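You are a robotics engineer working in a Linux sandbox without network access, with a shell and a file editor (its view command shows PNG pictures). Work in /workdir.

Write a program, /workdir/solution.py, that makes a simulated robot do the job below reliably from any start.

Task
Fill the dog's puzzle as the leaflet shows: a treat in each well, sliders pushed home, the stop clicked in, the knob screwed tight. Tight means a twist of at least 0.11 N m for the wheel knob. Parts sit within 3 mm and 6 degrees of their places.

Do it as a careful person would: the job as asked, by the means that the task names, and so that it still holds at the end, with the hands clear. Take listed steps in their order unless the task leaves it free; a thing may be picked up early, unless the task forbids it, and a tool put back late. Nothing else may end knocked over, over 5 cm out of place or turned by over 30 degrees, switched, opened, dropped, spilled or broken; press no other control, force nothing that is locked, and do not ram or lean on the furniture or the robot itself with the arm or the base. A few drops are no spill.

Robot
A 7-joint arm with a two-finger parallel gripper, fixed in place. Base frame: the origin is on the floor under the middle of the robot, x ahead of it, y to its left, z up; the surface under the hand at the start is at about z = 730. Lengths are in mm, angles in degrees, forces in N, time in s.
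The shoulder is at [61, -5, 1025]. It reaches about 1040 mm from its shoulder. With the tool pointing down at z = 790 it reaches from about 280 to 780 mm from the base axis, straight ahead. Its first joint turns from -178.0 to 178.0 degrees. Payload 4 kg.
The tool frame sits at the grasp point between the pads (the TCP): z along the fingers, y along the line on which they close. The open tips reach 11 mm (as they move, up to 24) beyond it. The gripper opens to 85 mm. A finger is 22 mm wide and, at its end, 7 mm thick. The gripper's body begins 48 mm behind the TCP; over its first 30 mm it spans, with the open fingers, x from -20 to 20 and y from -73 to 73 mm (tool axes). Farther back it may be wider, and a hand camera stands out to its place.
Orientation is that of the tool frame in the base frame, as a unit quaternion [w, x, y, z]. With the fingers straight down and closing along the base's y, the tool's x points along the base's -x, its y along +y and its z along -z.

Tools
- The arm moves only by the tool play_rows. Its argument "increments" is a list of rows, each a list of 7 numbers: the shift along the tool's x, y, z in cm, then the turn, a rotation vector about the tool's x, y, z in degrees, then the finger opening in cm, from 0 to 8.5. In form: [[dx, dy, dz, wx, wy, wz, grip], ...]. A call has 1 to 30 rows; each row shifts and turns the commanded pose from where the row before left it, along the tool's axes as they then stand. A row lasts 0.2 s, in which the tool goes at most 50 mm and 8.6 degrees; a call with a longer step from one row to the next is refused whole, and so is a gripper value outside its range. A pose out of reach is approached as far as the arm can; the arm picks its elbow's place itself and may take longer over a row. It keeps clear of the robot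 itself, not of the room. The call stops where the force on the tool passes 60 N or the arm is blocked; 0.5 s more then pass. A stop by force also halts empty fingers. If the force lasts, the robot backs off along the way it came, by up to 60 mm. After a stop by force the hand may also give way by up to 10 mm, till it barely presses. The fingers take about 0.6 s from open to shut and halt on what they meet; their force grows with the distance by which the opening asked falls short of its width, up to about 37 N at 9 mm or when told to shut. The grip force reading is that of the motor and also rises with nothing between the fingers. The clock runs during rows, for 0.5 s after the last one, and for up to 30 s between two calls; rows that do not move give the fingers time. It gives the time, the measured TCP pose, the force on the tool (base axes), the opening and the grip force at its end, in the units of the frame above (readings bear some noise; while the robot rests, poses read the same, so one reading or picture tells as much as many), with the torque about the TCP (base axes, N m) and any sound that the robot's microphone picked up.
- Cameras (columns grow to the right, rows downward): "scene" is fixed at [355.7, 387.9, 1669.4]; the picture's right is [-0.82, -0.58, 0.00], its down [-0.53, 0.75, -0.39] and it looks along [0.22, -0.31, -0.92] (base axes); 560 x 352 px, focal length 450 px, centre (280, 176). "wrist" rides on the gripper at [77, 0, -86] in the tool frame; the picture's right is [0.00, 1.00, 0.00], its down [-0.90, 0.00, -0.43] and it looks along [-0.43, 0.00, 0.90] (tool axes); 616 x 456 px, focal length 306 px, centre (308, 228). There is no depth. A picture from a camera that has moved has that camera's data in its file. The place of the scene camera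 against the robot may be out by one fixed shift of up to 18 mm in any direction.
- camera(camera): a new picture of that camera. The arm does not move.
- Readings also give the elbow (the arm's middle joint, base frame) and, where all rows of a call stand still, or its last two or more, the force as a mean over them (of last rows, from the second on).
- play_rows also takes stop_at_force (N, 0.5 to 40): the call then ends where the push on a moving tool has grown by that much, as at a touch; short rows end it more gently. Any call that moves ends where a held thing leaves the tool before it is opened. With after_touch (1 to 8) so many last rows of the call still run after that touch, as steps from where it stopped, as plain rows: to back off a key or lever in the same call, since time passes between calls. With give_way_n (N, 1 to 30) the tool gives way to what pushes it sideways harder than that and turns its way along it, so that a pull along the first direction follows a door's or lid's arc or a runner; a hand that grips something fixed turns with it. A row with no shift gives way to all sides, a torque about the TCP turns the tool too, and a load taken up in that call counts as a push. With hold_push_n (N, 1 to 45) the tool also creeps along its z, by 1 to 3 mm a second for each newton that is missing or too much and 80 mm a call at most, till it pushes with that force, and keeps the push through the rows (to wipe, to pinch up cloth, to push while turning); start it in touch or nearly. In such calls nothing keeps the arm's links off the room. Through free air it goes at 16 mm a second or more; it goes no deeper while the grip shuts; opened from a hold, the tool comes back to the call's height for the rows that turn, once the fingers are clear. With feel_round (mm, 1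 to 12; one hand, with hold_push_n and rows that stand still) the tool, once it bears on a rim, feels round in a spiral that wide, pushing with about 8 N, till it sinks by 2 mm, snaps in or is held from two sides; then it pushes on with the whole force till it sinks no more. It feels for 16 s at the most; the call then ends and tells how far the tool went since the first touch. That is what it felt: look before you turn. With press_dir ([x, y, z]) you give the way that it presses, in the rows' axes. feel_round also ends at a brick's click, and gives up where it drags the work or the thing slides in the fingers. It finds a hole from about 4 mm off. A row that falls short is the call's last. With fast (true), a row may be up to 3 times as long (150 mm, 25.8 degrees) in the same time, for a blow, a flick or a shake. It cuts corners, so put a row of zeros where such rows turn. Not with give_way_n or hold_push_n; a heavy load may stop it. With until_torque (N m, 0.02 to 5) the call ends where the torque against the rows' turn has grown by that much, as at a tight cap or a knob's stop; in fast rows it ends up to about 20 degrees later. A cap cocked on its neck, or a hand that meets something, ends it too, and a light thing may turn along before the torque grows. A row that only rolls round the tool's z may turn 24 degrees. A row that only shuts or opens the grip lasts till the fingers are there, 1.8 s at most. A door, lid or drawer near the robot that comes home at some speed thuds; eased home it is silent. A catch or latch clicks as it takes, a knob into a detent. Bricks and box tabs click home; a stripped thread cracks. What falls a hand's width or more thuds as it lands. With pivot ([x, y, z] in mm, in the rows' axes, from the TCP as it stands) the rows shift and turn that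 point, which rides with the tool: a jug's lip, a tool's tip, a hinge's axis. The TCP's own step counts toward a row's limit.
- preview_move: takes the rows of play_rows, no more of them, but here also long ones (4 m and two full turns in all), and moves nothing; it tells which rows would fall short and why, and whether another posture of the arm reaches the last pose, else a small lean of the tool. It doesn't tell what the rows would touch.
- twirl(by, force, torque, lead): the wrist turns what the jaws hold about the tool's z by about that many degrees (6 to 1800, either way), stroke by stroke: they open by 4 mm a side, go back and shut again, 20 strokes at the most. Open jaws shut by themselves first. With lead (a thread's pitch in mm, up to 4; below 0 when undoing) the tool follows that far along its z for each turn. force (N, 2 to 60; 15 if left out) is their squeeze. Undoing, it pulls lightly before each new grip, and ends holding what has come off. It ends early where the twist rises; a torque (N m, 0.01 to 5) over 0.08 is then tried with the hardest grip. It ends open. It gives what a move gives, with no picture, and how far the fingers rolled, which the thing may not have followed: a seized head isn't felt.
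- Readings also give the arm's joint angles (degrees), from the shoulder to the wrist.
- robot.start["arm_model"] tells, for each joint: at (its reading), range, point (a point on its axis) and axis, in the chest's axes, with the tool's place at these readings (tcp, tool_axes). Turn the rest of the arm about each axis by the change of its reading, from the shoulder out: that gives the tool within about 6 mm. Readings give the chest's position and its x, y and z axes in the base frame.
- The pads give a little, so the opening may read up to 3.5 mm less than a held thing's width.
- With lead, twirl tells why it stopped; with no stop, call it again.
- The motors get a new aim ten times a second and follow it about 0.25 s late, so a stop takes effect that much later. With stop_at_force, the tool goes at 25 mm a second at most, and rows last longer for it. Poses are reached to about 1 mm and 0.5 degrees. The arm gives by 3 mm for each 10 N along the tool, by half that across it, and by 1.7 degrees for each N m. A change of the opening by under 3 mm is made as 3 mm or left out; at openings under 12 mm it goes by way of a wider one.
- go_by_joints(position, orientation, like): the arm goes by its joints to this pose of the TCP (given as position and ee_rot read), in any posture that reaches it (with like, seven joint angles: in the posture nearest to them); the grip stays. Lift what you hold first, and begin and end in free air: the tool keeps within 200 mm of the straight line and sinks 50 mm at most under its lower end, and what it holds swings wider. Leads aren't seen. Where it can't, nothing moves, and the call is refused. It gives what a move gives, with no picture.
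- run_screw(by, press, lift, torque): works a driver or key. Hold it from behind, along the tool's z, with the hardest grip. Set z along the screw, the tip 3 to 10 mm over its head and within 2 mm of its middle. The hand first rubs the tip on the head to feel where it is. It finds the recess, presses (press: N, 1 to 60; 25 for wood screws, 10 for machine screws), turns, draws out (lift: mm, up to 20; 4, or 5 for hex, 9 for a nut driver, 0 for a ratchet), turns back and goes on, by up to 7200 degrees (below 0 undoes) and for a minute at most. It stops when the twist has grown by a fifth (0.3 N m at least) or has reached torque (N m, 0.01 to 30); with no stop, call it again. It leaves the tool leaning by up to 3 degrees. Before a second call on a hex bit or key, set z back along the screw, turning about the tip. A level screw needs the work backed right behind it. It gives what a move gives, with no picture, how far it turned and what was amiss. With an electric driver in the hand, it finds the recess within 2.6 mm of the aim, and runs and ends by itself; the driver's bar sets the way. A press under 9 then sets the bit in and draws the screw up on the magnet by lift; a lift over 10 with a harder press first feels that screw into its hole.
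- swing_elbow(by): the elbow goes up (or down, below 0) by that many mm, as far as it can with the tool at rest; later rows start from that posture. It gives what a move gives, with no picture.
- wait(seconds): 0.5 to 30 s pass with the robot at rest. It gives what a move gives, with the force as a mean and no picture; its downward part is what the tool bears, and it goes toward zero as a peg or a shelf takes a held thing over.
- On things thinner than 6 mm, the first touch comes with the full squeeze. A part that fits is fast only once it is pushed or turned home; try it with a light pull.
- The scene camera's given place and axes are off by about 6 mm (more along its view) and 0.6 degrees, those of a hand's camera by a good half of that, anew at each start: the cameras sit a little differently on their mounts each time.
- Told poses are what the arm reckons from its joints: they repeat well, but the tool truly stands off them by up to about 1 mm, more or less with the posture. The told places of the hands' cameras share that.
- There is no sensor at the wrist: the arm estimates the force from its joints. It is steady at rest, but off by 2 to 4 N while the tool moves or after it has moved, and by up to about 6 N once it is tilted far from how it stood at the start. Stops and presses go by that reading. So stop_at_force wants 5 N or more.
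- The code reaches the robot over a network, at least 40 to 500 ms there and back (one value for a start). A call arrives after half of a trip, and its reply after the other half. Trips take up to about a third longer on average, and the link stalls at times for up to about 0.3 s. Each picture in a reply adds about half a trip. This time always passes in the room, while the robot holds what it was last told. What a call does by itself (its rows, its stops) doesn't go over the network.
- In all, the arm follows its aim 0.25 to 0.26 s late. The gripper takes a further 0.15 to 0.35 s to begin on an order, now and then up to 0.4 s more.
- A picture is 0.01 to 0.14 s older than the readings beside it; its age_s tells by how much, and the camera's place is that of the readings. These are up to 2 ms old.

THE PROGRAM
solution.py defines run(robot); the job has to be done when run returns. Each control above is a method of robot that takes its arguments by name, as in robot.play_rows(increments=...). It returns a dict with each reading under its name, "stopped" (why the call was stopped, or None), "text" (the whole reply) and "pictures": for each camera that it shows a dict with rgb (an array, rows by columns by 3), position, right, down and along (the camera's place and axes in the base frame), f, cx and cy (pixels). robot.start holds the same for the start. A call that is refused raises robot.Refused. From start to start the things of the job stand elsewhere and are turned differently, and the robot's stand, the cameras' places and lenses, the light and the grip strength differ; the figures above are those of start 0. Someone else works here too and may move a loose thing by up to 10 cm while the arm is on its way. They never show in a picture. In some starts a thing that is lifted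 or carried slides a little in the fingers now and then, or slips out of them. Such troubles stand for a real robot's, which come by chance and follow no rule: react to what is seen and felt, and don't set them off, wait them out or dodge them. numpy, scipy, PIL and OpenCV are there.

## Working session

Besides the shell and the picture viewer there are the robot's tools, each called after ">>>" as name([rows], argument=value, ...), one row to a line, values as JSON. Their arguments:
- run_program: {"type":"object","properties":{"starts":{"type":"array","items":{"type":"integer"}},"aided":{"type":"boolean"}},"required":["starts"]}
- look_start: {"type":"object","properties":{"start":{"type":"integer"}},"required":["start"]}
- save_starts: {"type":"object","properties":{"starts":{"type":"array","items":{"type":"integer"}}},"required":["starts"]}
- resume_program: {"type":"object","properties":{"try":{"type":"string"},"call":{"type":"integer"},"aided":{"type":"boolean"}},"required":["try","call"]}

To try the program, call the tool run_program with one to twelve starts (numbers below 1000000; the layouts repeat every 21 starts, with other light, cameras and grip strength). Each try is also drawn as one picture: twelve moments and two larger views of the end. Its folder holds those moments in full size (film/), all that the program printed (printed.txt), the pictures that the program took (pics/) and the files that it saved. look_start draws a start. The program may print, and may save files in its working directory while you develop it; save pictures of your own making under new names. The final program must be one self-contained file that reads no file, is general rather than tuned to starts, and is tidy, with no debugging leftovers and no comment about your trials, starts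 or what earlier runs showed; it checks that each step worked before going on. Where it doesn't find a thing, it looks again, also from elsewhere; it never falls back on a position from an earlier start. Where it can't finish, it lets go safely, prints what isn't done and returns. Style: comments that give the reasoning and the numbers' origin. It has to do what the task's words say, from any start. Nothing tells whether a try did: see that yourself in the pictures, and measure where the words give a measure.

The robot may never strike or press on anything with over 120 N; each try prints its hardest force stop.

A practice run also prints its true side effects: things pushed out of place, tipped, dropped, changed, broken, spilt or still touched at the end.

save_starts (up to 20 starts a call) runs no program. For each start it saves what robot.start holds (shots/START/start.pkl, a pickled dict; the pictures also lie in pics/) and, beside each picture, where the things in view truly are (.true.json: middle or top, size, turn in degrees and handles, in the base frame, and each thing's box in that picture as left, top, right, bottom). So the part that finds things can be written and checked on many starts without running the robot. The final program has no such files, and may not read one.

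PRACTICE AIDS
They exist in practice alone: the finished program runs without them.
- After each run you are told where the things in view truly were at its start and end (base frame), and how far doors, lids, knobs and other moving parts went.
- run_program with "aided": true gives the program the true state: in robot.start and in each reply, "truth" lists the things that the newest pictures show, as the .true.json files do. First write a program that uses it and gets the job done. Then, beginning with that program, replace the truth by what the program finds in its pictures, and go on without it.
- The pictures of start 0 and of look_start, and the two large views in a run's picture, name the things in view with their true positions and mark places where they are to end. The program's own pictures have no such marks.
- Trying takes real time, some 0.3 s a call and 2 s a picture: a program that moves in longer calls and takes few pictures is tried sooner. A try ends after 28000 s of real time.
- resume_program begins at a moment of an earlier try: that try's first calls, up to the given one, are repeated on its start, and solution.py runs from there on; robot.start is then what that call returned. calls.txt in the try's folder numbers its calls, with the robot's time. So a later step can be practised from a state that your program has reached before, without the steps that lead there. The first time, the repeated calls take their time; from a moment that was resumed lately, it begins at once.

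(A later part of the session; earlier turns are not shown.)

>>> run_program(starts=[101,102,103,104,105,106,107,108,109,111,112,113], aided=true)

```text
start 101: the program ran to its end; ended at 506 s after 217 calls; force stops 0; side effects: none; picture: runs/009_start101/film.png
truly, at the start (base frame, mm): dog puzzle board middle [609.0, 84.0, 760.0], turned -95.0 degrees; round dog treat middle [562.0, 371.0, 736.0], turned -27.0 degrees; round dog treat middle [509.0, 310.0, 736.0], turned 63.0 degrees; round dog treat middle [440.0, 42.0, 736.0], turned 16.0 degrees; round dog treat middle [747.0, 202.0, 736.0], turned -141.0 degrees; round dog treat middle [490.0, 356.0, 736.0], turned -62.0 degrees; window wheel middle [688.0, 311.0, 741.0], turned -47.0 degrees; slider middle [457.0, 176.0, 744.0], turned 180.0 degrees; slider middle [691.0, -107.0, 744.0], turned 63.0 degrees; cover peg middle [606.0, -116.0, 753.0], turned -34.0 degrees; wheel knob middle [476.0, -96.0, 739.0], turned -25.0 degrees; track stop middle [498.0, -173.0, 744.0], turned -99.0 degrees
truly, at the end (base frame, mm): dog puzzle board middle [609.0, 84.0, 760.0], turned -96.0 degrees; window wheel middle [615.0, 149.0, 771.0], turned -96.0 degrees; slider middle [657.0, 44.0, 774.0], turned -96.0 degrees; slider middle [622.0, 48.0, 774.0], turned -96.0 degrees; cover peg middle [630.0, -17.0, 775.0], turned 1.0 degrees; wheel knob middle [616.0, 150.0, 792.0], turned -118.0 degrees; track stop middle [564.0, 54.0, 774.0], turned -144.0 degrees; puzzle leaflet middle [911.0, 186.0, 863.0], turned -89.0 degrees; capacitor middle [645.0, 478.0, 777.0], turned -70.0 degrees; small valve middle [581.0, 487.0, 767.0], turned -90.0 degrees; small valve middle [525.0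, 487.0, 767.0], turned -90.0 degrees; tall valve middle [645.0, 547.0, 791.0], turned -120.0 degrees; small valve middle [581.0, 543.0, 767.0], turned -90.0 degrees; valve block middle [585.0, 547.0, 739.0], turned -90.0 degrees; pilot bulb middle [523.0, 545.0, 753.0], turned -90.0 degrees

start 102: the program ran to its end; ended at 597 s after 270 calls; force stops 0; side effects: none; picture: runs/009_start102/film.png
truly, at the start (base frame, mm): dog puzzle board middle [735.0, 87.0, 760.0], turned -90.0 degrees; round dog treat middle [613.0, 345.0, 736.0], turned -131.0 degrees; round dog treat middle [606.0, 124.0, 736.0], turned 147.0 degrees; round dog treat middle [565.0, 370.0, 736.0], turned 133.0 degrees; round dog treat middle [493.0, 319.0, 736.0], turned -180.0 degrees; round dog treat middle [598.0, 175.0, 736.0], turned -75.0 degrees; window wheel middle [795.0, 325.0, 741.0], turned 81.0 degrees; slider middle [528.0, 93.0, 744.0], turned 83.0 degrees; slider middle [669.0, -97.0, 744.0], turned -131.0 degrees; cover peg middle [599.0, -8.0, 753.0], turned 15.0 degrees; wheel knob middle [551.0, 257.0, 739.0], turned -3.0 degrees; track stop middle [563.0, -217.0, 744.0], turned -175.0 degrees
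truly, at the end (base frame, mm): dog puzzle board middle [735.0, 87.0, 760.0], turned -90.0 degrees; window wheel middle [735.0, 153.0, 771.0], turned -90.0 degrees; slider middle [751.0, 53.0, 774.0], turned 90.0 degrees; slider middle [787.0, 53.0, 774.0], turned -90.0 degrees; cover peg middle [765.0, -10.0, 775.0], turned 45.0 degrees; wheel knob middle [735.0, 153.0, 792.0], turned -130.0 degrees; track stop middle [692.0, 53.0, 774.0], turned 124.0 degrees; capacitor middle [745.0, 428.0, 777.0], turned -70.0 degrees; puzzle leaflet middle [985.0, -6.0, 863.0], turned -78.0 degrees; small valve middle [681.0, 437.0, 767.0], turned -90.0 degrees; small valve middle [625.0, 437.0, 767.0], turned -90.0 degrees; tall valve middle [745.0, 497.0, 791.0], turned -120.0 degrees; small valve middle [681.0, 493.0, 767.0], turned -90.0 degrees; valve block middle [685.0, 497.0, 739.0], turned -90.0 degrees; output valve middle [679.0, 562.0, 782.0], turned -105.0 degrees; output valve middle [745.0, 566.0, 782.0], turned -45.0 degrees

start 103: the program ran to its end; ended at 532 s after 218 calls; force stops 0; side effects: none; picture: runs/009_start103/film.png
truly, at the start (base frame, mm): dog puzzle board middle [663.0, 119.0, 760.0], turned -90.0 degrees; round dog treat middle [489.0, 10.0, 736.0], turned -167.0 degrees; round dog treat middle [519.0, 321.0, 736.0], turned -138.0 degrees; round dog treat middle [786.0, 119.0, 736.0], turned 63.0 degrees; round dog treat middle [479.0, 380.0, 736.0], turned 113.0 degrees; round dog treat middle [502.0, 56.0, 736.0], turned 106.0 degrees; window wheel middle [661.0, 363.0, 741.0], turned -32.0 degrees; slider middle [697.0, -78.0, 744.0], turned -16.0 degrees; slider middle [524.0, 196.0, 744.0], turned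 167.0 degrees; cover peg middle [540.0, -163.0, 753.0], turned 139.0 degrees; wheel knob middle [478.0, 509.0, 739.0], turned 33.0 degrees; track stop middle [519.0, -70.0, 744.0], turned -96.0 degrees
truly, at the end (base frame, mm): dog puzzle board middle [664.0, 119.0, 760.0], turned -90.0 degrees; window wheel middle [664.0, 184.0, 771.0], turned -89.0 degrees; slider middle [679.0, 85.0, 774.0], turned -90.0 degrees; slider middle [715.0, 85.0, 774.0], turned 90.0 degrees; cover peg middle [693.0, 20.0, 775.0], turned 159.0 degrees; wheel knob middle [664.0, 185.0, 792.0], turned -84.0 degrees; track stop middle [621.0, 85.0, 774.0], turned -76.0 degrees; puzzle leaflet middle [962.0, 168.0, 863.0], turned -87.0 degrees; capacitor middle [695.0, 478.0, 777.0], turned -70.0 degrees; small valve middle [631.0, 487.0, 767.0], turned -90.0 degrees; small valve middle [575.0, 487.0, 767.0], turned -90.0 degrees; tall valve middle [695.0, 547.0, 791.0], turned -120.0 degrees; small valve middle [631.0, 543.0, 767.0], turned -90.0 degrees; valve block middle [635.0, 547.0, 739.0], turned -90.0 degrees; output valve middle [629.0, 612.0, 782.0], turned -105.0 degrees; output valve middle [695.0, 616.0, 782.0], turned -45.0 degrees

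start 104: the program ran to its end; ended at 523 s after 214 calls; force stops 0; side effects: none; picture: runs/009_start104/film.png
truly, at the start (base frame, mm): dog puzzle board middle [671.0, 152.0, 760.0], turned -88.0 degrees; round dog treat middle [452.0, 347.0, 736.0], turned -123.0 degrees; round dog treat middle [739.0, 331.0, 736.0], turned -3.0 degrees; round dog treat middle [505.0, 332.0, 736.0], turned -119.0 degrees; round dog treat middle [466.0, 38.0, 736.0], turned -23.0 degrees; round dog treat middle [545.0, 179.0, 736.0], turned 125.0 degrees; window wheel middle [607.0, 385.0, 741.0], turned 101.0 degrees; slider middle [493.0, 268.0, 744.0], turned 154.0 degrees; slider middle [641.0, -70.0, 744.0], turned 11.0 degrees; cover peg middle [515.0, -110.0, 753.0], turned -143.0 degrees; wheel knob middle [540.0, 96.0, 739.0], turned 89.0 degrees; track stop middle [758.0, -98.0, 744.0], turned 55.0 degrees
truly, at the end (base frame, mm): dog puzzle board middle [671.0, 152.0, 760.0], turned -88.0 degrees; window wheel middle [669.0, 218.0, 771.0], turned -88.0 degrees; slider middle [688.0, 119.0, 774.0], turned 92.0 degrees; slider middle [724.0, 119.0, 774.0], turned -88.0 degrees; cover peg middle [705.0, 54.0, 775.0], turned -122.0 degrees; wheel knob middle [669.0, 218.0, 792.0], turned -17.0 degrees; track stop middle [629.0, 116.0, 774.0], turned -44.0 degrees; puzzle leaflet middle [954.0, 201.0, 863.0], turned -87.0 degrees; capacitor middle [695.0, 528.0, 777.0], turned -70.0 degrees; small valve middle [631.0, 537.0, 767.0], turned -90.0 degrees; small valve middle [575.0, 537.0, 767.0], turned -90.0 degrees; tall valve middle [695.0, 597.0, 791.0], turned -120.0 degrees; small valve middle [631.0, 593.0, 767.0], turned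 -90.0 degrees; valve block middle [635.0, 597.0, 739.0], turned -90.0 degrees

start 105: the program ran to its end; ended at 591 s after 273 calls; force stops 0; side effects: none; picture: runs/009_start105/film.png
truly, at the start (base frame, mm): dog puzzle board middle [662.0, 123.0, 760.0], turned 78.0 degrees; round dog treat middle [499.0, 340.0, 736.0], turned -91.0 degrees; round dog treat middle [512.0, 130.0, 736.0], turned 179.0 degrees; round dog treat middle [523.0, -20.0, 736.0], turned 41.0 degrees; round dog treat middle [451.0, 265.0, 736.0], turned 41.0 degrees; round dog treat middle [454.0, 336.0, 736.0], turned 35.0 degrees; window wheel middle [686.0, 359.0, 741.0], turned -15.0 degrees; slider middle [427.0, -57.0, 744.0], turned 90.0 degrees; slider middle [428.0, 63.0, 744.0], turned 31.0 degrees; cover peg middle [608.0, -103.0, 753.0], turned 71.0 degrees; wheel knob middle [516.0, 240.0, 739.0], turned 70.0 degrees; track stop middle [708.0, -147.0, 744.0], turned 151.0 degrees; small valve middle [525.0, 487.0, 767.0], turned -90.0 degrees; small valve middle [581.0, 487.0, 767.0], turned -90.0 degrees; pilot bulb middle [523.0, 545.0, 753.0], turned -90.0 degrees; small valve middle [581.0, 543.0, 767.0], turned -90.0 degrees
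truly, at the end (base frame, mm): dog puzzle board middle [674.0, 123.0, 760.0], turned 65.0 degrees; window wheel middle [646.0, 63.0, 771.0], turned 65.0 degrees; slider middle [674.0, 160.0, 774.0], turned 65.0 degrees; slider middle [641.0, 175.0, 774.0], turned 65.0 degrees; cover peg middle [688.0, 224.0, 775.0], turned 56.0 degrees; wheel knob middle [646.0, 63.0, 792.0], turned -82.0 degrees; track stop middle [727.0, 136.0, 774.0], turned 138.0 degrees; puzzle leaflet middle [898.0, 158.0, 863.0], turned -92.0 degrees; capacitor middle [645.0, 478.0, 777.0], turned -70.0 degrees

start 106: the program ran to its end; ended at 556 s after 248 calls; force stops 0; side effects: none; picture: runs/009_start106/film.png
truly, at the start (base frame, mm): dog puzzle board middle [665.0, 210.0, 760.0], turned -180.0 degrees; round dog treat middle [552.0, 419.0, 736.0], turned 21.0 degrees; round dog treat middle [602.0, 389.0, 736.0], turned 4.0 degrees; round dog treat middle [581.0, 340.0, 736.0], turned 19.0 degrees; round dog treat middle [459.0, 278.0, 736.0], turned 164.0 degrees; round dog treat middle [564.0, 466.0, 736.0], turned 112.0 degrees; window wheel middle [733.0, 396.0, 741.0], turned -51.0 degrees; slider middle [520.0, -57.0, 744.0], turned -10.0 degrees; slider middle [510.0, -133.0, 744.0], turned -135.0 degrees; cover peg middle [601.0, 8.0, 753.0], turned 171.0 degrees; wheel knob middle [543.0, 83.0, 739.0], turned -158.0 degrees; track stop middle [723.0, -22.0, 744.0], turned -41.0 degrees
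truly, at the end (base frame, mm): dog puzzle board middle [665.0, 210.0, 760.0], turned -180.0 degrees; window wheel middle [731.0, 210.0, 771.0], turned -178.0 degrees; slider middle [631.0, 158.0, 774.0], turned 0.0 degrees; slider middle [631.0, 194.0, 774.0], turned -180.0 degrees; cover peg middle [567.0, 180.0, 775.0], turned -159.0 degrees; wheel knob middle [731.0, 210.0, 792.0], turned 97.0 degrees; track stop middle [631.0, 252.0, 774.0], turned -46.0 degrees; puzzle leaflet middle [943.0, 79.0, 863.0], turned -81.0 degrees; capacitor middle [695.0, 528.0, 777.0], turned -70.0 degrees; small valve middle [631.0, 537.0, 767.0], turned -90.0 degrees; small valve middle [575.0, 537.0, 767.0], turned -90.0 degrees; tall valve middle [695.0, 597.0, 791.0], turned -120.0 degrees; small valve middle [631.0, 593.0, 767.0], turned -90.0 degrees; valve block middle [635.0, 597.0, 739.0], turned -90.0 degrees

start 107: the program ran to its end; ended at 518 s after 236 calls; force stops 0; side effects: none; picture: runs/009_start107/film.png
truly, at the start (base frame, mm): dog puzzle board middle [722.0, 118.0, 760.0], turned -99.0 degrees; round dog treat middle [540.0, 367.0, 736.0], turned 22.0 degrees; round dog treat middle [510.0, 476.0, 736.0], turned -165.0 degrees; round dog treat middle [518.0, 163.0, 736.0], turned 180.0 degrees; round dog treat middle [486.0, 309.0, 736.0], turned 155.0 degrees; round dog treat middle [492.0, 232.0, 736.0], turned 161.0 degrees; window wheel middle [700.0, 363.0, 741.0], turned 159.0 degrees; slider middle [774.0, -89.0, 744.0], turned 149.0 degrees; slider middle [563.0, 20.0, 744.0], turned 155.0 degrees; cover peg middle [562.0, 107.0, 753.0], turned 93.0 degrees; wheel knob middle [570.0, 179.0, 739.0], turned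 33.0 degrees; track stop middle [489.0, -69.0, 744.0], turned -84.0 degrees; small valve middle [575.0, 487.0, 767.0], turned -90.0 degrees; pilot bulb middle [573.0, 545.0, 753.0], turned -90.0 degrees; small valve middle [631.0, 487.0, 767.0], turned -90.0 degrees
truly, at the end (base frame, mm): dog puzzle board middle [721.0, 118.0, 760.0], turned -99.0 degrees; window wheel middle [731.0, 184.0, 771.0], turned -99.0 degrees; slider middle [731.0, 83.0, 774.0], turned 82.0 degrees; slider middle [767.0, 77.0, 774.0], turned -99.0 degrees; cover peg middle [736.0, 18.0, 775.0], turned 82.0 degrees; wheel knob middle [731.0, 184.0, 792.0], turned -87.0 degrees; track stop middle [674.0, 91.0, 774.0], turned -61.0 degrees; puzzle leaflet middle [958.0, 80.0, 863.0], turned -89.0 degrees; capacitor middle [695.0, 478.0, 777.0], turned -70.0 degrees; small valve middle [631.0, 487.0, 767.0], turned -90.0 degrees; small valve middle [575.0, 487.0, 767.0], turned -90.0 degrees; tall valve middle [695.0, 547.0, 791.0], turned -120.0 degrees; small valve middle [631.0, 543.0, 767.0], turned -90.0 degrees; valve block middle [635.0, 547.0, 739.0], turned -90.0 degrees; pilot bulb middle [573.0, 545.0, 753.0], turned -90.0 degrees; output valve middle [695.0, 616.0, 782.0], turned -45.0 degrees

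start 108: the program ran to its end; ended at 694 s after 320 calls; force stops 0; side effects: none; picture: runs/009_start108/film.png
truly, at the start (base frame, mm): dog puzzle board middle [545.0, -23.0, 760.0], turned 0.0 degrees; round dog treat middle [378.0, 13.0, 736.0], turned 168.0 degrees; round dog treat middle [535.0, 203.0, 736.0], turned -28.0 degrees; round dog treat middle [464.0, 137.0, 736.0], turned -99.0 degrees; round dog treat middle [395.0, 195.0, 736.0], turned 145.0 degrees; round dog treat middle [354.0, 230.0, 736.0], turned 83.0 degrees; window wheel middle [534.0, 326.0, 741.0], turned 6.0 degrees; slider middle [383.0, 109.0, 744.0], turned -164.0 degrees; slider middle [375.0, -95.0, 744.0], turned -125.0 degrees; cover peg middle [619.0, -196.0, 753.0], turned 114.0 degrees; wheel knob middle [668.0, 150.0, 739.0], turned 73.0 degrees; track stop middle [502.0, -187.0, 744.0], turned 98.0 degrees; small valve middle [425.0, 437.0, 767.0], turned -90.0 degrees; small valve middle [481.0, 437.0, 767.0], turned -90.0 degrees; pilot bulb middle [423.0, 495.0, 753.0], turned -90.0 degrees; capacitor middle [545.0, 428.0, 777.0], turned -70.0 degrees
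truly, at the end (base frame, mm): dog puzzle board middle [545.0, -24.0, 760.0], turned -2.0 degrees; window wheel middle [479.0, -22.0, 771.0], turned -2.0 degrees; slider middle [579.0, -9.0, 774.0], turned 178.0 degrees; slider middle [580.0, 27.0, 774.0], turned 178.0 degrees; cover peg middle [644.0, 4.0, 775.0], turned 23.0 degrees; wheel knob middle [479.0, -22.0, 792.0], turned 137.0 degrees; track stop middle [578.0, -67.0, 774.0], turned 115.0 degrees; puzzle leaflet middle [817.0, 54.0, 863.0], turned -90.0 degrees

start 109: the program ran to its end; ended at 765 s after 289 calls; force stops 0; side effects: none; picture: runs/009_start109/film.png
truly, at the start (base frame, mm): dog puzzle board middle [568.0, 203.0, 760.0], turned -88.0 degrees; round dog treat middle [470.0, 391.0, 736.0], turned 63.0 degrees; round dog treat middle [388.0, 171.0, 736.0], turned -165.0 degrees; round dog treat middle [373.0, 377.0, 736.0], turned 78.0 degrees; round dog treat middle [375.0, 486.0, 736.0], turned 72.0 degrees; round dog treat middle [513.0, 448.0, 736.0], turned -149.0 degrees; window wheel middle [618.0, 427.0, 741.0], turned -41.0 degrees; slider middle [704.0, 155.0, 744.0], turned 180.0 degrees; slider middle [543.0, -61.0, 744.0], turned -50.0 degrees; cover peg middle [722.0, -62.0, 753.0], turned 4.0 degrees; wheel knob middle [433.0, 446.0, 739.0], turned -158.0 degrees; track stop middle [434.0, 42.0, 744.0], turned 33.0 degrees; small valve middle [475.0, 587.0, 767.0], turned -90.0 degrees; small valve middle [531.0, 587.0, 767.0], turned -90.0 degrees; pilot bulb middle [473.0, 645.0, 753.0], turned -90.0 degrees
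truly, at the end (base frame, mm): dog puzzle board middle [569.0, 202.0, 760.0], turned -88.0 degrees; window wheel middle [567.0, 269.0, 771.0], turned -88.0 degrees; slider middle [622.0, 170.0, 774.0], turned -88.0 degrees; slider middle [586.0, 169.0, 774.0], turned -88.0 degrees; cover peg middle [602.0, 105.0, 775.0], turned -14.0 degrees; wheel knob middle [567.0, 268.0, 792.0], turned 49.0 degrees; track stop middle [527.0, 167.0, 774.0], turned 44.0 degrees; puzzle leaflet middle [852.0, 268.0, 863.0], turned -93.0 degrees; capacitor middle [595.0, 578.0, 777.0], turned -70.0 degrees; small valve middle [531.0, 587.0, 767.0], turned -90.0 degrees; small valve middle [475.0, 587.0, 767.0], turned -90.0 degrees; tall valve middle [595.0, 647.0, 791.0], turned -120.0 degrees; small valve middle [531.0, 643.0, 767.0], turned -90.0 degrees; valve block middle [535.0, 647.0, 739.0], turned -90.0 degrees

start 111: the program ran to its end; ended at 521 s after 216 calls; force stops 0; side effects: none; picture: runs/009_start111/film.png
truly, at the start (base frame, mm): dog puzzle board middle [718.0, 151.0, 760.0], turned -99.0 degrees; round dog treat middle [513.0, 464.0, 736.0], turned -176.0 degrees; round dog treat middle [537.0, 177.0, 736.0], turned 146.0 degrees; round dog treat middle [468.0, 399.0, 736.0], turned -38.0 degrees; round dog treat middle [512.0, 224.0, 736.0], turned 24.0 degrees; round dog treat middle [571.0, 120.0, 736.0], turned -58.0 degrees; window wheel middle [653.0, 422.0, 741.0], turned 10.0 degrees; slider middle [776.0, -51.0, 744.0], turned 22.0 degrees; slider middle [546.0, 59.0, 744.0], turned -69.0 degrees; cover peg middle [589.0, -68.0, 753.0], turned -116.0 degrees; wheel knob middle [471.0, 300.0, 739.0], turned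 25.0 degrees; track stop middle [729.0, -120.0, 744.0], turned -31.0 degrees
truly, at the end (base frame, mm): dog puzzle board middle [718.0, 151.0, 760.0], turned -100.0 degrees; window wheel middle [729.0, 216.0, 771.0], turned -100.0 degrees; slider middle [728.0, 115.0, 774.0], turned -100.0 degrees; slider middle [764.0, 108.0, 774.0], turned -99.0 degrees; cover peg middle [732.0, 50.0, 775.0], turned -116.0 degrees; wheel knob middle [729.0, 216.0, 792.0], turned 134.0 degrees; track stop middle [671.0, 124.0, 774.0], turned -11.0 degrees; puzzle leaflet middle [942.0, 212.0, 863.0], turned -91.0 degrees; capacitor middle [695.0, 528.0, 777.0], turned -70.0 degrees; small valve middle [631.0, 537.0, 767.0], turned -90.0 degrees; small valve middle [575.0, 537.0, 767.0], turned -90.0 degrees; tall valve middle [695.0, 597.0, 791.0], turned -120.0 degrees; small valve middle [631.0, 593.0, 767.0], turned -90.0 degrees; valve block middle [635.0, 597.0, 739.0], turned -90.0 degrees

start 112: the program ran to its end; ended at 538 s after 215 calls; force stops 0; side effects: none; picture: runs/009_start112/film.png
truly, at the start (base frame, mm): dog puzzle board middle [527.0, 202.0, 760.0], turned -99.0 degrees; round dog treat middle [424.0, 385.0, 736.0], turned -102.0 degrees; round dog treat middle [476.0, 387.0, 736.0], turned 29.0 degrees; round dog treat middle [404.0, 523.0, 736.0], turned 157.0 degrees; round dog treat middle [685.0, 348.0, 736.0], turned 116.0 degrees; round dog treat middle [380.0, 300.0, 736.0], turned 115.0 degrees; window wheel middle [597.0, 449.0, 741.0], turned -27.0 degrees; slider middle [708.0, 87.0, 744.0], turned -167.0 degrees; slider middle [696.0, 3.0, 744.0], turned -99.0 degrees; cover peg middle [503.0,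 18.0, 753.0], turned 150.0 degrees; wheel knob middle [376.0, 213.0, 739.0], turned 124.0 degrees; track stop middle [379.0, 43.0, 744.0], turned 128.0 degrees; small valve middle [475.0, 587.0, 767.0], turned -90.0 degrees
truly, at the end (base frame, mm): dog puzzle board middle [526.0, 201.0, 760.0], turned -99.0 degrees; window wheel middle [538.0, 267.0, 771.0], turned -100.0 degrees; slider middle [572.0, 160.0, 774.0], turned -99.0 degrees; slider middle [537.0, 166.0, 774.0], turned -99.0 degrees; cover peg middle [541.0, 99.0, 775.0], turned 112.0 degrees; wheel knob middle [537.0, 266.0, 792.0], turned -1.0 degrees; track stop middle [479.0, 175.0, 774.0], turned 141.0 degrees; puzzle leaflet middle [862.0, 204.0, 863.0], turned -91.0 degrees; capacitor middle [595.0, 578.0, 777.0], turned -70.0 degrees; small valve middle [531.0, 587.0, 767.0], turned -90.0 degrees; small valve middle [475.0, 587.0, 767.0], turned -90.0 degrees; small valve middle [531.0, 643.0, 767.0], turned -90.0 degrees; tall valve middle [595.0, 647.0, 791.0], turned -120.0 degrees; valve block middle [535.0, 647.0, 739.0], turned -90.0 degrees

start 113: the program ran to its end; ended at 161 s after 86 calls; force stops 0; side effects: none; picture: runs/009_start113/film.png
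truly, at the start (base frame, mm): dog puzzle board middle [625.0, 65.0, 760.0], turned -90.0 degrees; round dog treat middle [441.0, 113.0, 736.0], turned -161.0 degrees; round dog treat middle [452.0, 171.0, 736.0], turned -81.0 degrees; round dog treat middle [426.0, 264.0, 736.0], turned 40.0 degrees; round dog treat middle [504.0, 120.0, 736.0], turned -13.0 degrees; round dog treat middle [743.0, 184.0, 736.0], turned 13.0 degrees; window wheel middle [646.0, 316.0, 741.0], turned -174.0 degrees; slider middle [470.0, -132.0, 744.0], turned -137.0 degrees; slider middle [488.0, 23.0, 744.0], turned -62.0 degrees; cover peg middle [546.0, -153.0, 753.0], turned 138.0 degrees; wheel knob middle [514.0, 328.0, 739.0], turned 12.0 degrees; track stop middle [417.0, -22.0, 744.0], turned -27.0 degrees; puzzle leaflet middle [896.0, -42.0, 863.0], turned -96.0 degrees
truly, at the end (base frame, mm): dog puzzle board middle [625.0, 65.0, 760.0], turned -90.0 degrees; round dog treat middle [441.0, 113.0, 736.0], turned -161.0 degrees; round dog treat middle [452.0, 171.0, 736.0], turned -81.0 degrees; round dog treat middle [426.0, 264.0, 736.0], turned 40.0 degrees; round dog treat middle [504.0, 120.0, 736.0], turned -13.0 degrees; round dog treat middle [743.0, 184.0, 736.0], turned 13.0 degrees; window wheel middle [646.0, 316.0, 741.0], turned -174.0 degrees; slider middle [470.0, -132.0, 744.0], turned -137.0 degrees; slider middle [488.0, 23.0, 744.0], turned -62.0 degrees; cover peg middle [546.0, -153.0, 753.0], turned 138.0 degrees; wheel knob middle [514.0, 328.0, 739.0], turned 12.0 degrees; track stop middle [417.0, -22.0, 744.0], turned -27.0 degrees; puzzle leaflet middle [896.0, -42.0, 863.0], turned -96.0 degrees
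```

```bash
cd /workdir; ls; ls runs; wc -l dev/*.py solution.py; cat runs/009_start113/log.txt | grep -v '^    #' | head -100
```

```text
dev
pics
runs
shots
solution.py
start0
v
002_start20
003_start3
004_start3
005_start3
006_start7
007_start0
008_start24
008_start26
008_start35
008_start36
009_start101
009_start102
009_start103
009_start104
009_start105
009_start106
009_start107
009_start108
009_start109
009_start111
009_start112
009_start113
    52 dev/ba.py
    19 dev/e1.py
    71 dev/explib.py
    34 dev/p0_dbg.py
   201 dev/p1_model.py
   322 dev/p2_vision.py
   127 dev/p3_arm.py
   101 dev/p4_table.py
   479 dev/p5_job.py
    32 dev/parts.py
    36 dev/rl.py
    18 dev/sheet.py
    31 dev/tp.py
    33 dev/tv.py
    15 dev/tv2.py
  1264 solution.py
  2835 total
[1] guess [608.  80. 760.]
['stopped', 'text', 'time', 'position', 'ee_rot', 'contact_force', 'torque', 'grip_width', 'finger_force', 'joint angles', 'elbow', "joints allow a turn about the tool's z of", 'chest position', 'chest axes', 'truth', 'pictures']
[15] boards [('(631.1,66.5,764.1 y-90.1)', 0.83), ('(630.7,66.4,763.9 y-90.1)', 0.97), ('(587.2,514.9,749.4 y-90.0)', 0.12), ('(618.7,63.3,764.7 y-90.1)', 0.92), ('(619.4,63.2,764.1 y-90.0)', 0.99), ('(619.5,62.1,764.2 y89.8)', 1.0)]
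[22] calibrated (618.3,61.7,760.0 y89.8) [1.] d[ 0.  -1.8  3.8] r[-0.1 -0.2 -0.1]
[22] treat [('(433.4,265.8,730.0 y-0.0)', np.float64(0.75)), ('(738.2,180.8,730.0 y-0.0)', np.float64(0.75)), ('(751.7,183.8,730.0 y-0.0)', np.float64(0.75)), ('(445.5,168.3,730.0 y-0.0)', np.float64(0.6)), ('(458.7,173.0,730.0 y-0.0)', np.float64(0.4))]
[22] slider [('(462.7,-133.5,730.0 y41.7)', np.float64(1.0)), ('(480.4,20.6,730.0 y117.1)', np.float64(0.43))]
[22] stop [('(424.6,-19.6,730.0 y-0.0)', np.float64(0.6))]
[22] cover peg [('(539.0,-155.1,730.0 y-0.0)', np.float64(1.0))]
[22] wheel [('(653.1,317.0,730.0 y-173.8)', np.float64(1.0))]
[22] knob [('(520.9,330.0,730.0 y-0.0)', np.float64(1.0))]
[22] STEP treat [(34.0, 51.5)]
[22]   plan [ 37.9 200.    0. ]
[25] TROUBLE the treat is not where it was
[30] guess [618.  62. 760.]
[43] boards [('(632.4,66.8,760.3 y-90.1)', 0.88), ('(631.8,66.6,760.2 y-90.1)', 0.97), ('(602.4,112.7,765.1 y180.0)', 0.56), ('(617.6,62.7,760.6 y-90.1)', 0.94), ('(617.8,62.6,760.2 y-90.1)', 1.0), ('(618.1,62.9,761.1 y-90.0)', 0.99)]
[43] treat [('(432.9,265.8,730.0 y-0.0)', np.float64(0.75)), ('(458.4,172.2,730.0 y-0.0)', np.float64(0.6)), ('(750.4,184.4,730.0 y-0.0)', np.float64(0.6)), ('(496.6,117.4,730.0 y-0.0)', np.float64(0.5)), ('(444.9,168.1,730.0 y-0.0)', np.float64(0.5)), ('(433.7,110.2,730.0 y-0.0)', np.float64(0.5)), ('(510.8,122.0,730.0 y-0.0)', np.float64(0.5)), ('(448.1,114.6,730.0 y-0.0)', np.float64(0.5)), ('(736.3,180.5,730.0 y-0.0)', np.float64(0.4))]
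[43] slider [('(462.5,-133.8,730.0 y42.9)', np.float64(0.75)), ('(494.4,24.9,730.0 y117.7)', np.float64(0.4))]
[43] stop [('(423.5,-19.8,730.0 y-0.0)', np.float64(0.5))]
[43] cover peg [('(539.0,-155.0,730.0 y-0.0)', np.float64(0.75))]
[43] wheel [('(652.9,317.1,730.0 y-173.6)', np.float64(0.75))]
[43] knob [('(520.6,330.1,730.0 y-0.0)', np.float64(0.75))]
[43] STEP treat [(34.0, 51.5)]
[43]   plan [31.3  0.   0. ]
[46] TROUBLE the treat is not where it was
[51] guess [618.  63. 760.]
[64] boards [('(611.7,15.4,760.0 y-1.7)', 0.48), ('(618.0,62.4,760.0 y-90.1)', 1.0), ('(617.5,62.9,760.5 y-90.1)', 0.94), ('(606.7,112.0,759.5 y-179.9)', 0.54), ('(631.8,66.9,760.2 y-90.1)', 0.98), ('(632.1,66.8,760.0 y-90.1)', 0.86)]
[64] treat [('(458.8,172.1,730.0 y-0.0)', np.float64(0.75)), ('(433.9,265.9,730.0 y-0.0)', np.float64(0.75)), ('(750.8,184.5,730.0 y-0.0)', np.float64(0.6)), ('(445.1,168.0,730.0 y-0.0)', np.float64(0.5)), ('(434.1,109.9,730.0 y-0.0)', np.float64(0.5)), ('(510.7,122.3,730.0 y-0.0)', np.float64(0.5)), ('(447.8,114.9,730.0 y-0.0)', np.float64(0.5)), ('(497.0,117.2,730.0 y-0.0)', np.float64(0.4)), ('(736.3,180.1,730.0 y-0.0)', np.float64(0.4))]
[64] slider [('(462.5,-134.3,730.0 y43.1)', np.float64(0.75)), ('(494.4,25.1,730.0 y117.5)', np.float64(0.4))]
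[64] stop [('(423.5,-19.7,730.0 y-0.0)', np.float64(0.5))]
[64] cover peg [('(539.0,-155.3,730.0 y-0.0)', np.float64(0.75))]
[64] wheel [('(653.5,317.1,730.0 y-173.5)', np.float64(0.75))]
[64] knob [('(521.1,330.3,730.0 y-0.0)', np.float64(0.75))]
[64] STEP treat [(34.0, 51.5)]
[64]   plan [39.2  0.   0. ]
[68] TROUBLE the treat is not where it was
[73] guess [618.  62. 760.]
[86] boards [('(611.4,14.8,760.3 y179.7)', 0.55), ('(618.0,62.6,759.8 y-90.1)', 0.99), ('(617.7,63.1,760.6 y-90.1)', 0.94), ('(631.7,67.0,760.8 y-90.1)', 0.98), ('(632.0,66.9,760.4 y-90.1)', 0.96), ('(632.3,66.7,760.0 y-90.1)', 0.86)]
[86] treat [('(458.6,172.1,730.0 y-0.0)', np.float64(0.75)), ('(433.6,265.7,730.0 y-0.0)', np.float64(0.75)), ('(750.7,184.3,730.0 y-0.0)', np.float64(0.6)), ('(445.0,168.1,730.0 y-0.0)', np.float64(0.5)), ('(434.1,110.2,730.0 y-0.0)', np.float64(0.5)), ('(448.2,115.0,730.0 y-0.0)', np.float64(0.5)), ('(497.0,117.3,730.0 y-0.0)', np.float64(0.4)), ('(511.0,122.4,730.0 y-0.0)', np.float64(0.4)), ('(736.3,180.4,730.0 y-0.0)', np.float64(0.4))]
[86] slider [('(462.6,-133.8,730.0 y43.3)', np.float64(0.75)), ('(494.5,25.0,730.0 y117.8)', np.float64(0.4))]
[86] stop [('(423.9,-19.7,730.0 y-0.0)', np.float64(0.5))]
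[86] cover peg [('(539.0,-154.9,730.0 y-0.0)', np.float64(0.75))]
[86] wheel [('(653.4,317.1,730.0 y-173.7)', np.float64(0.75))]
[86] knob [('(521.0,330.2,730.0 y-0.0)', np.float64(0.75))]
```

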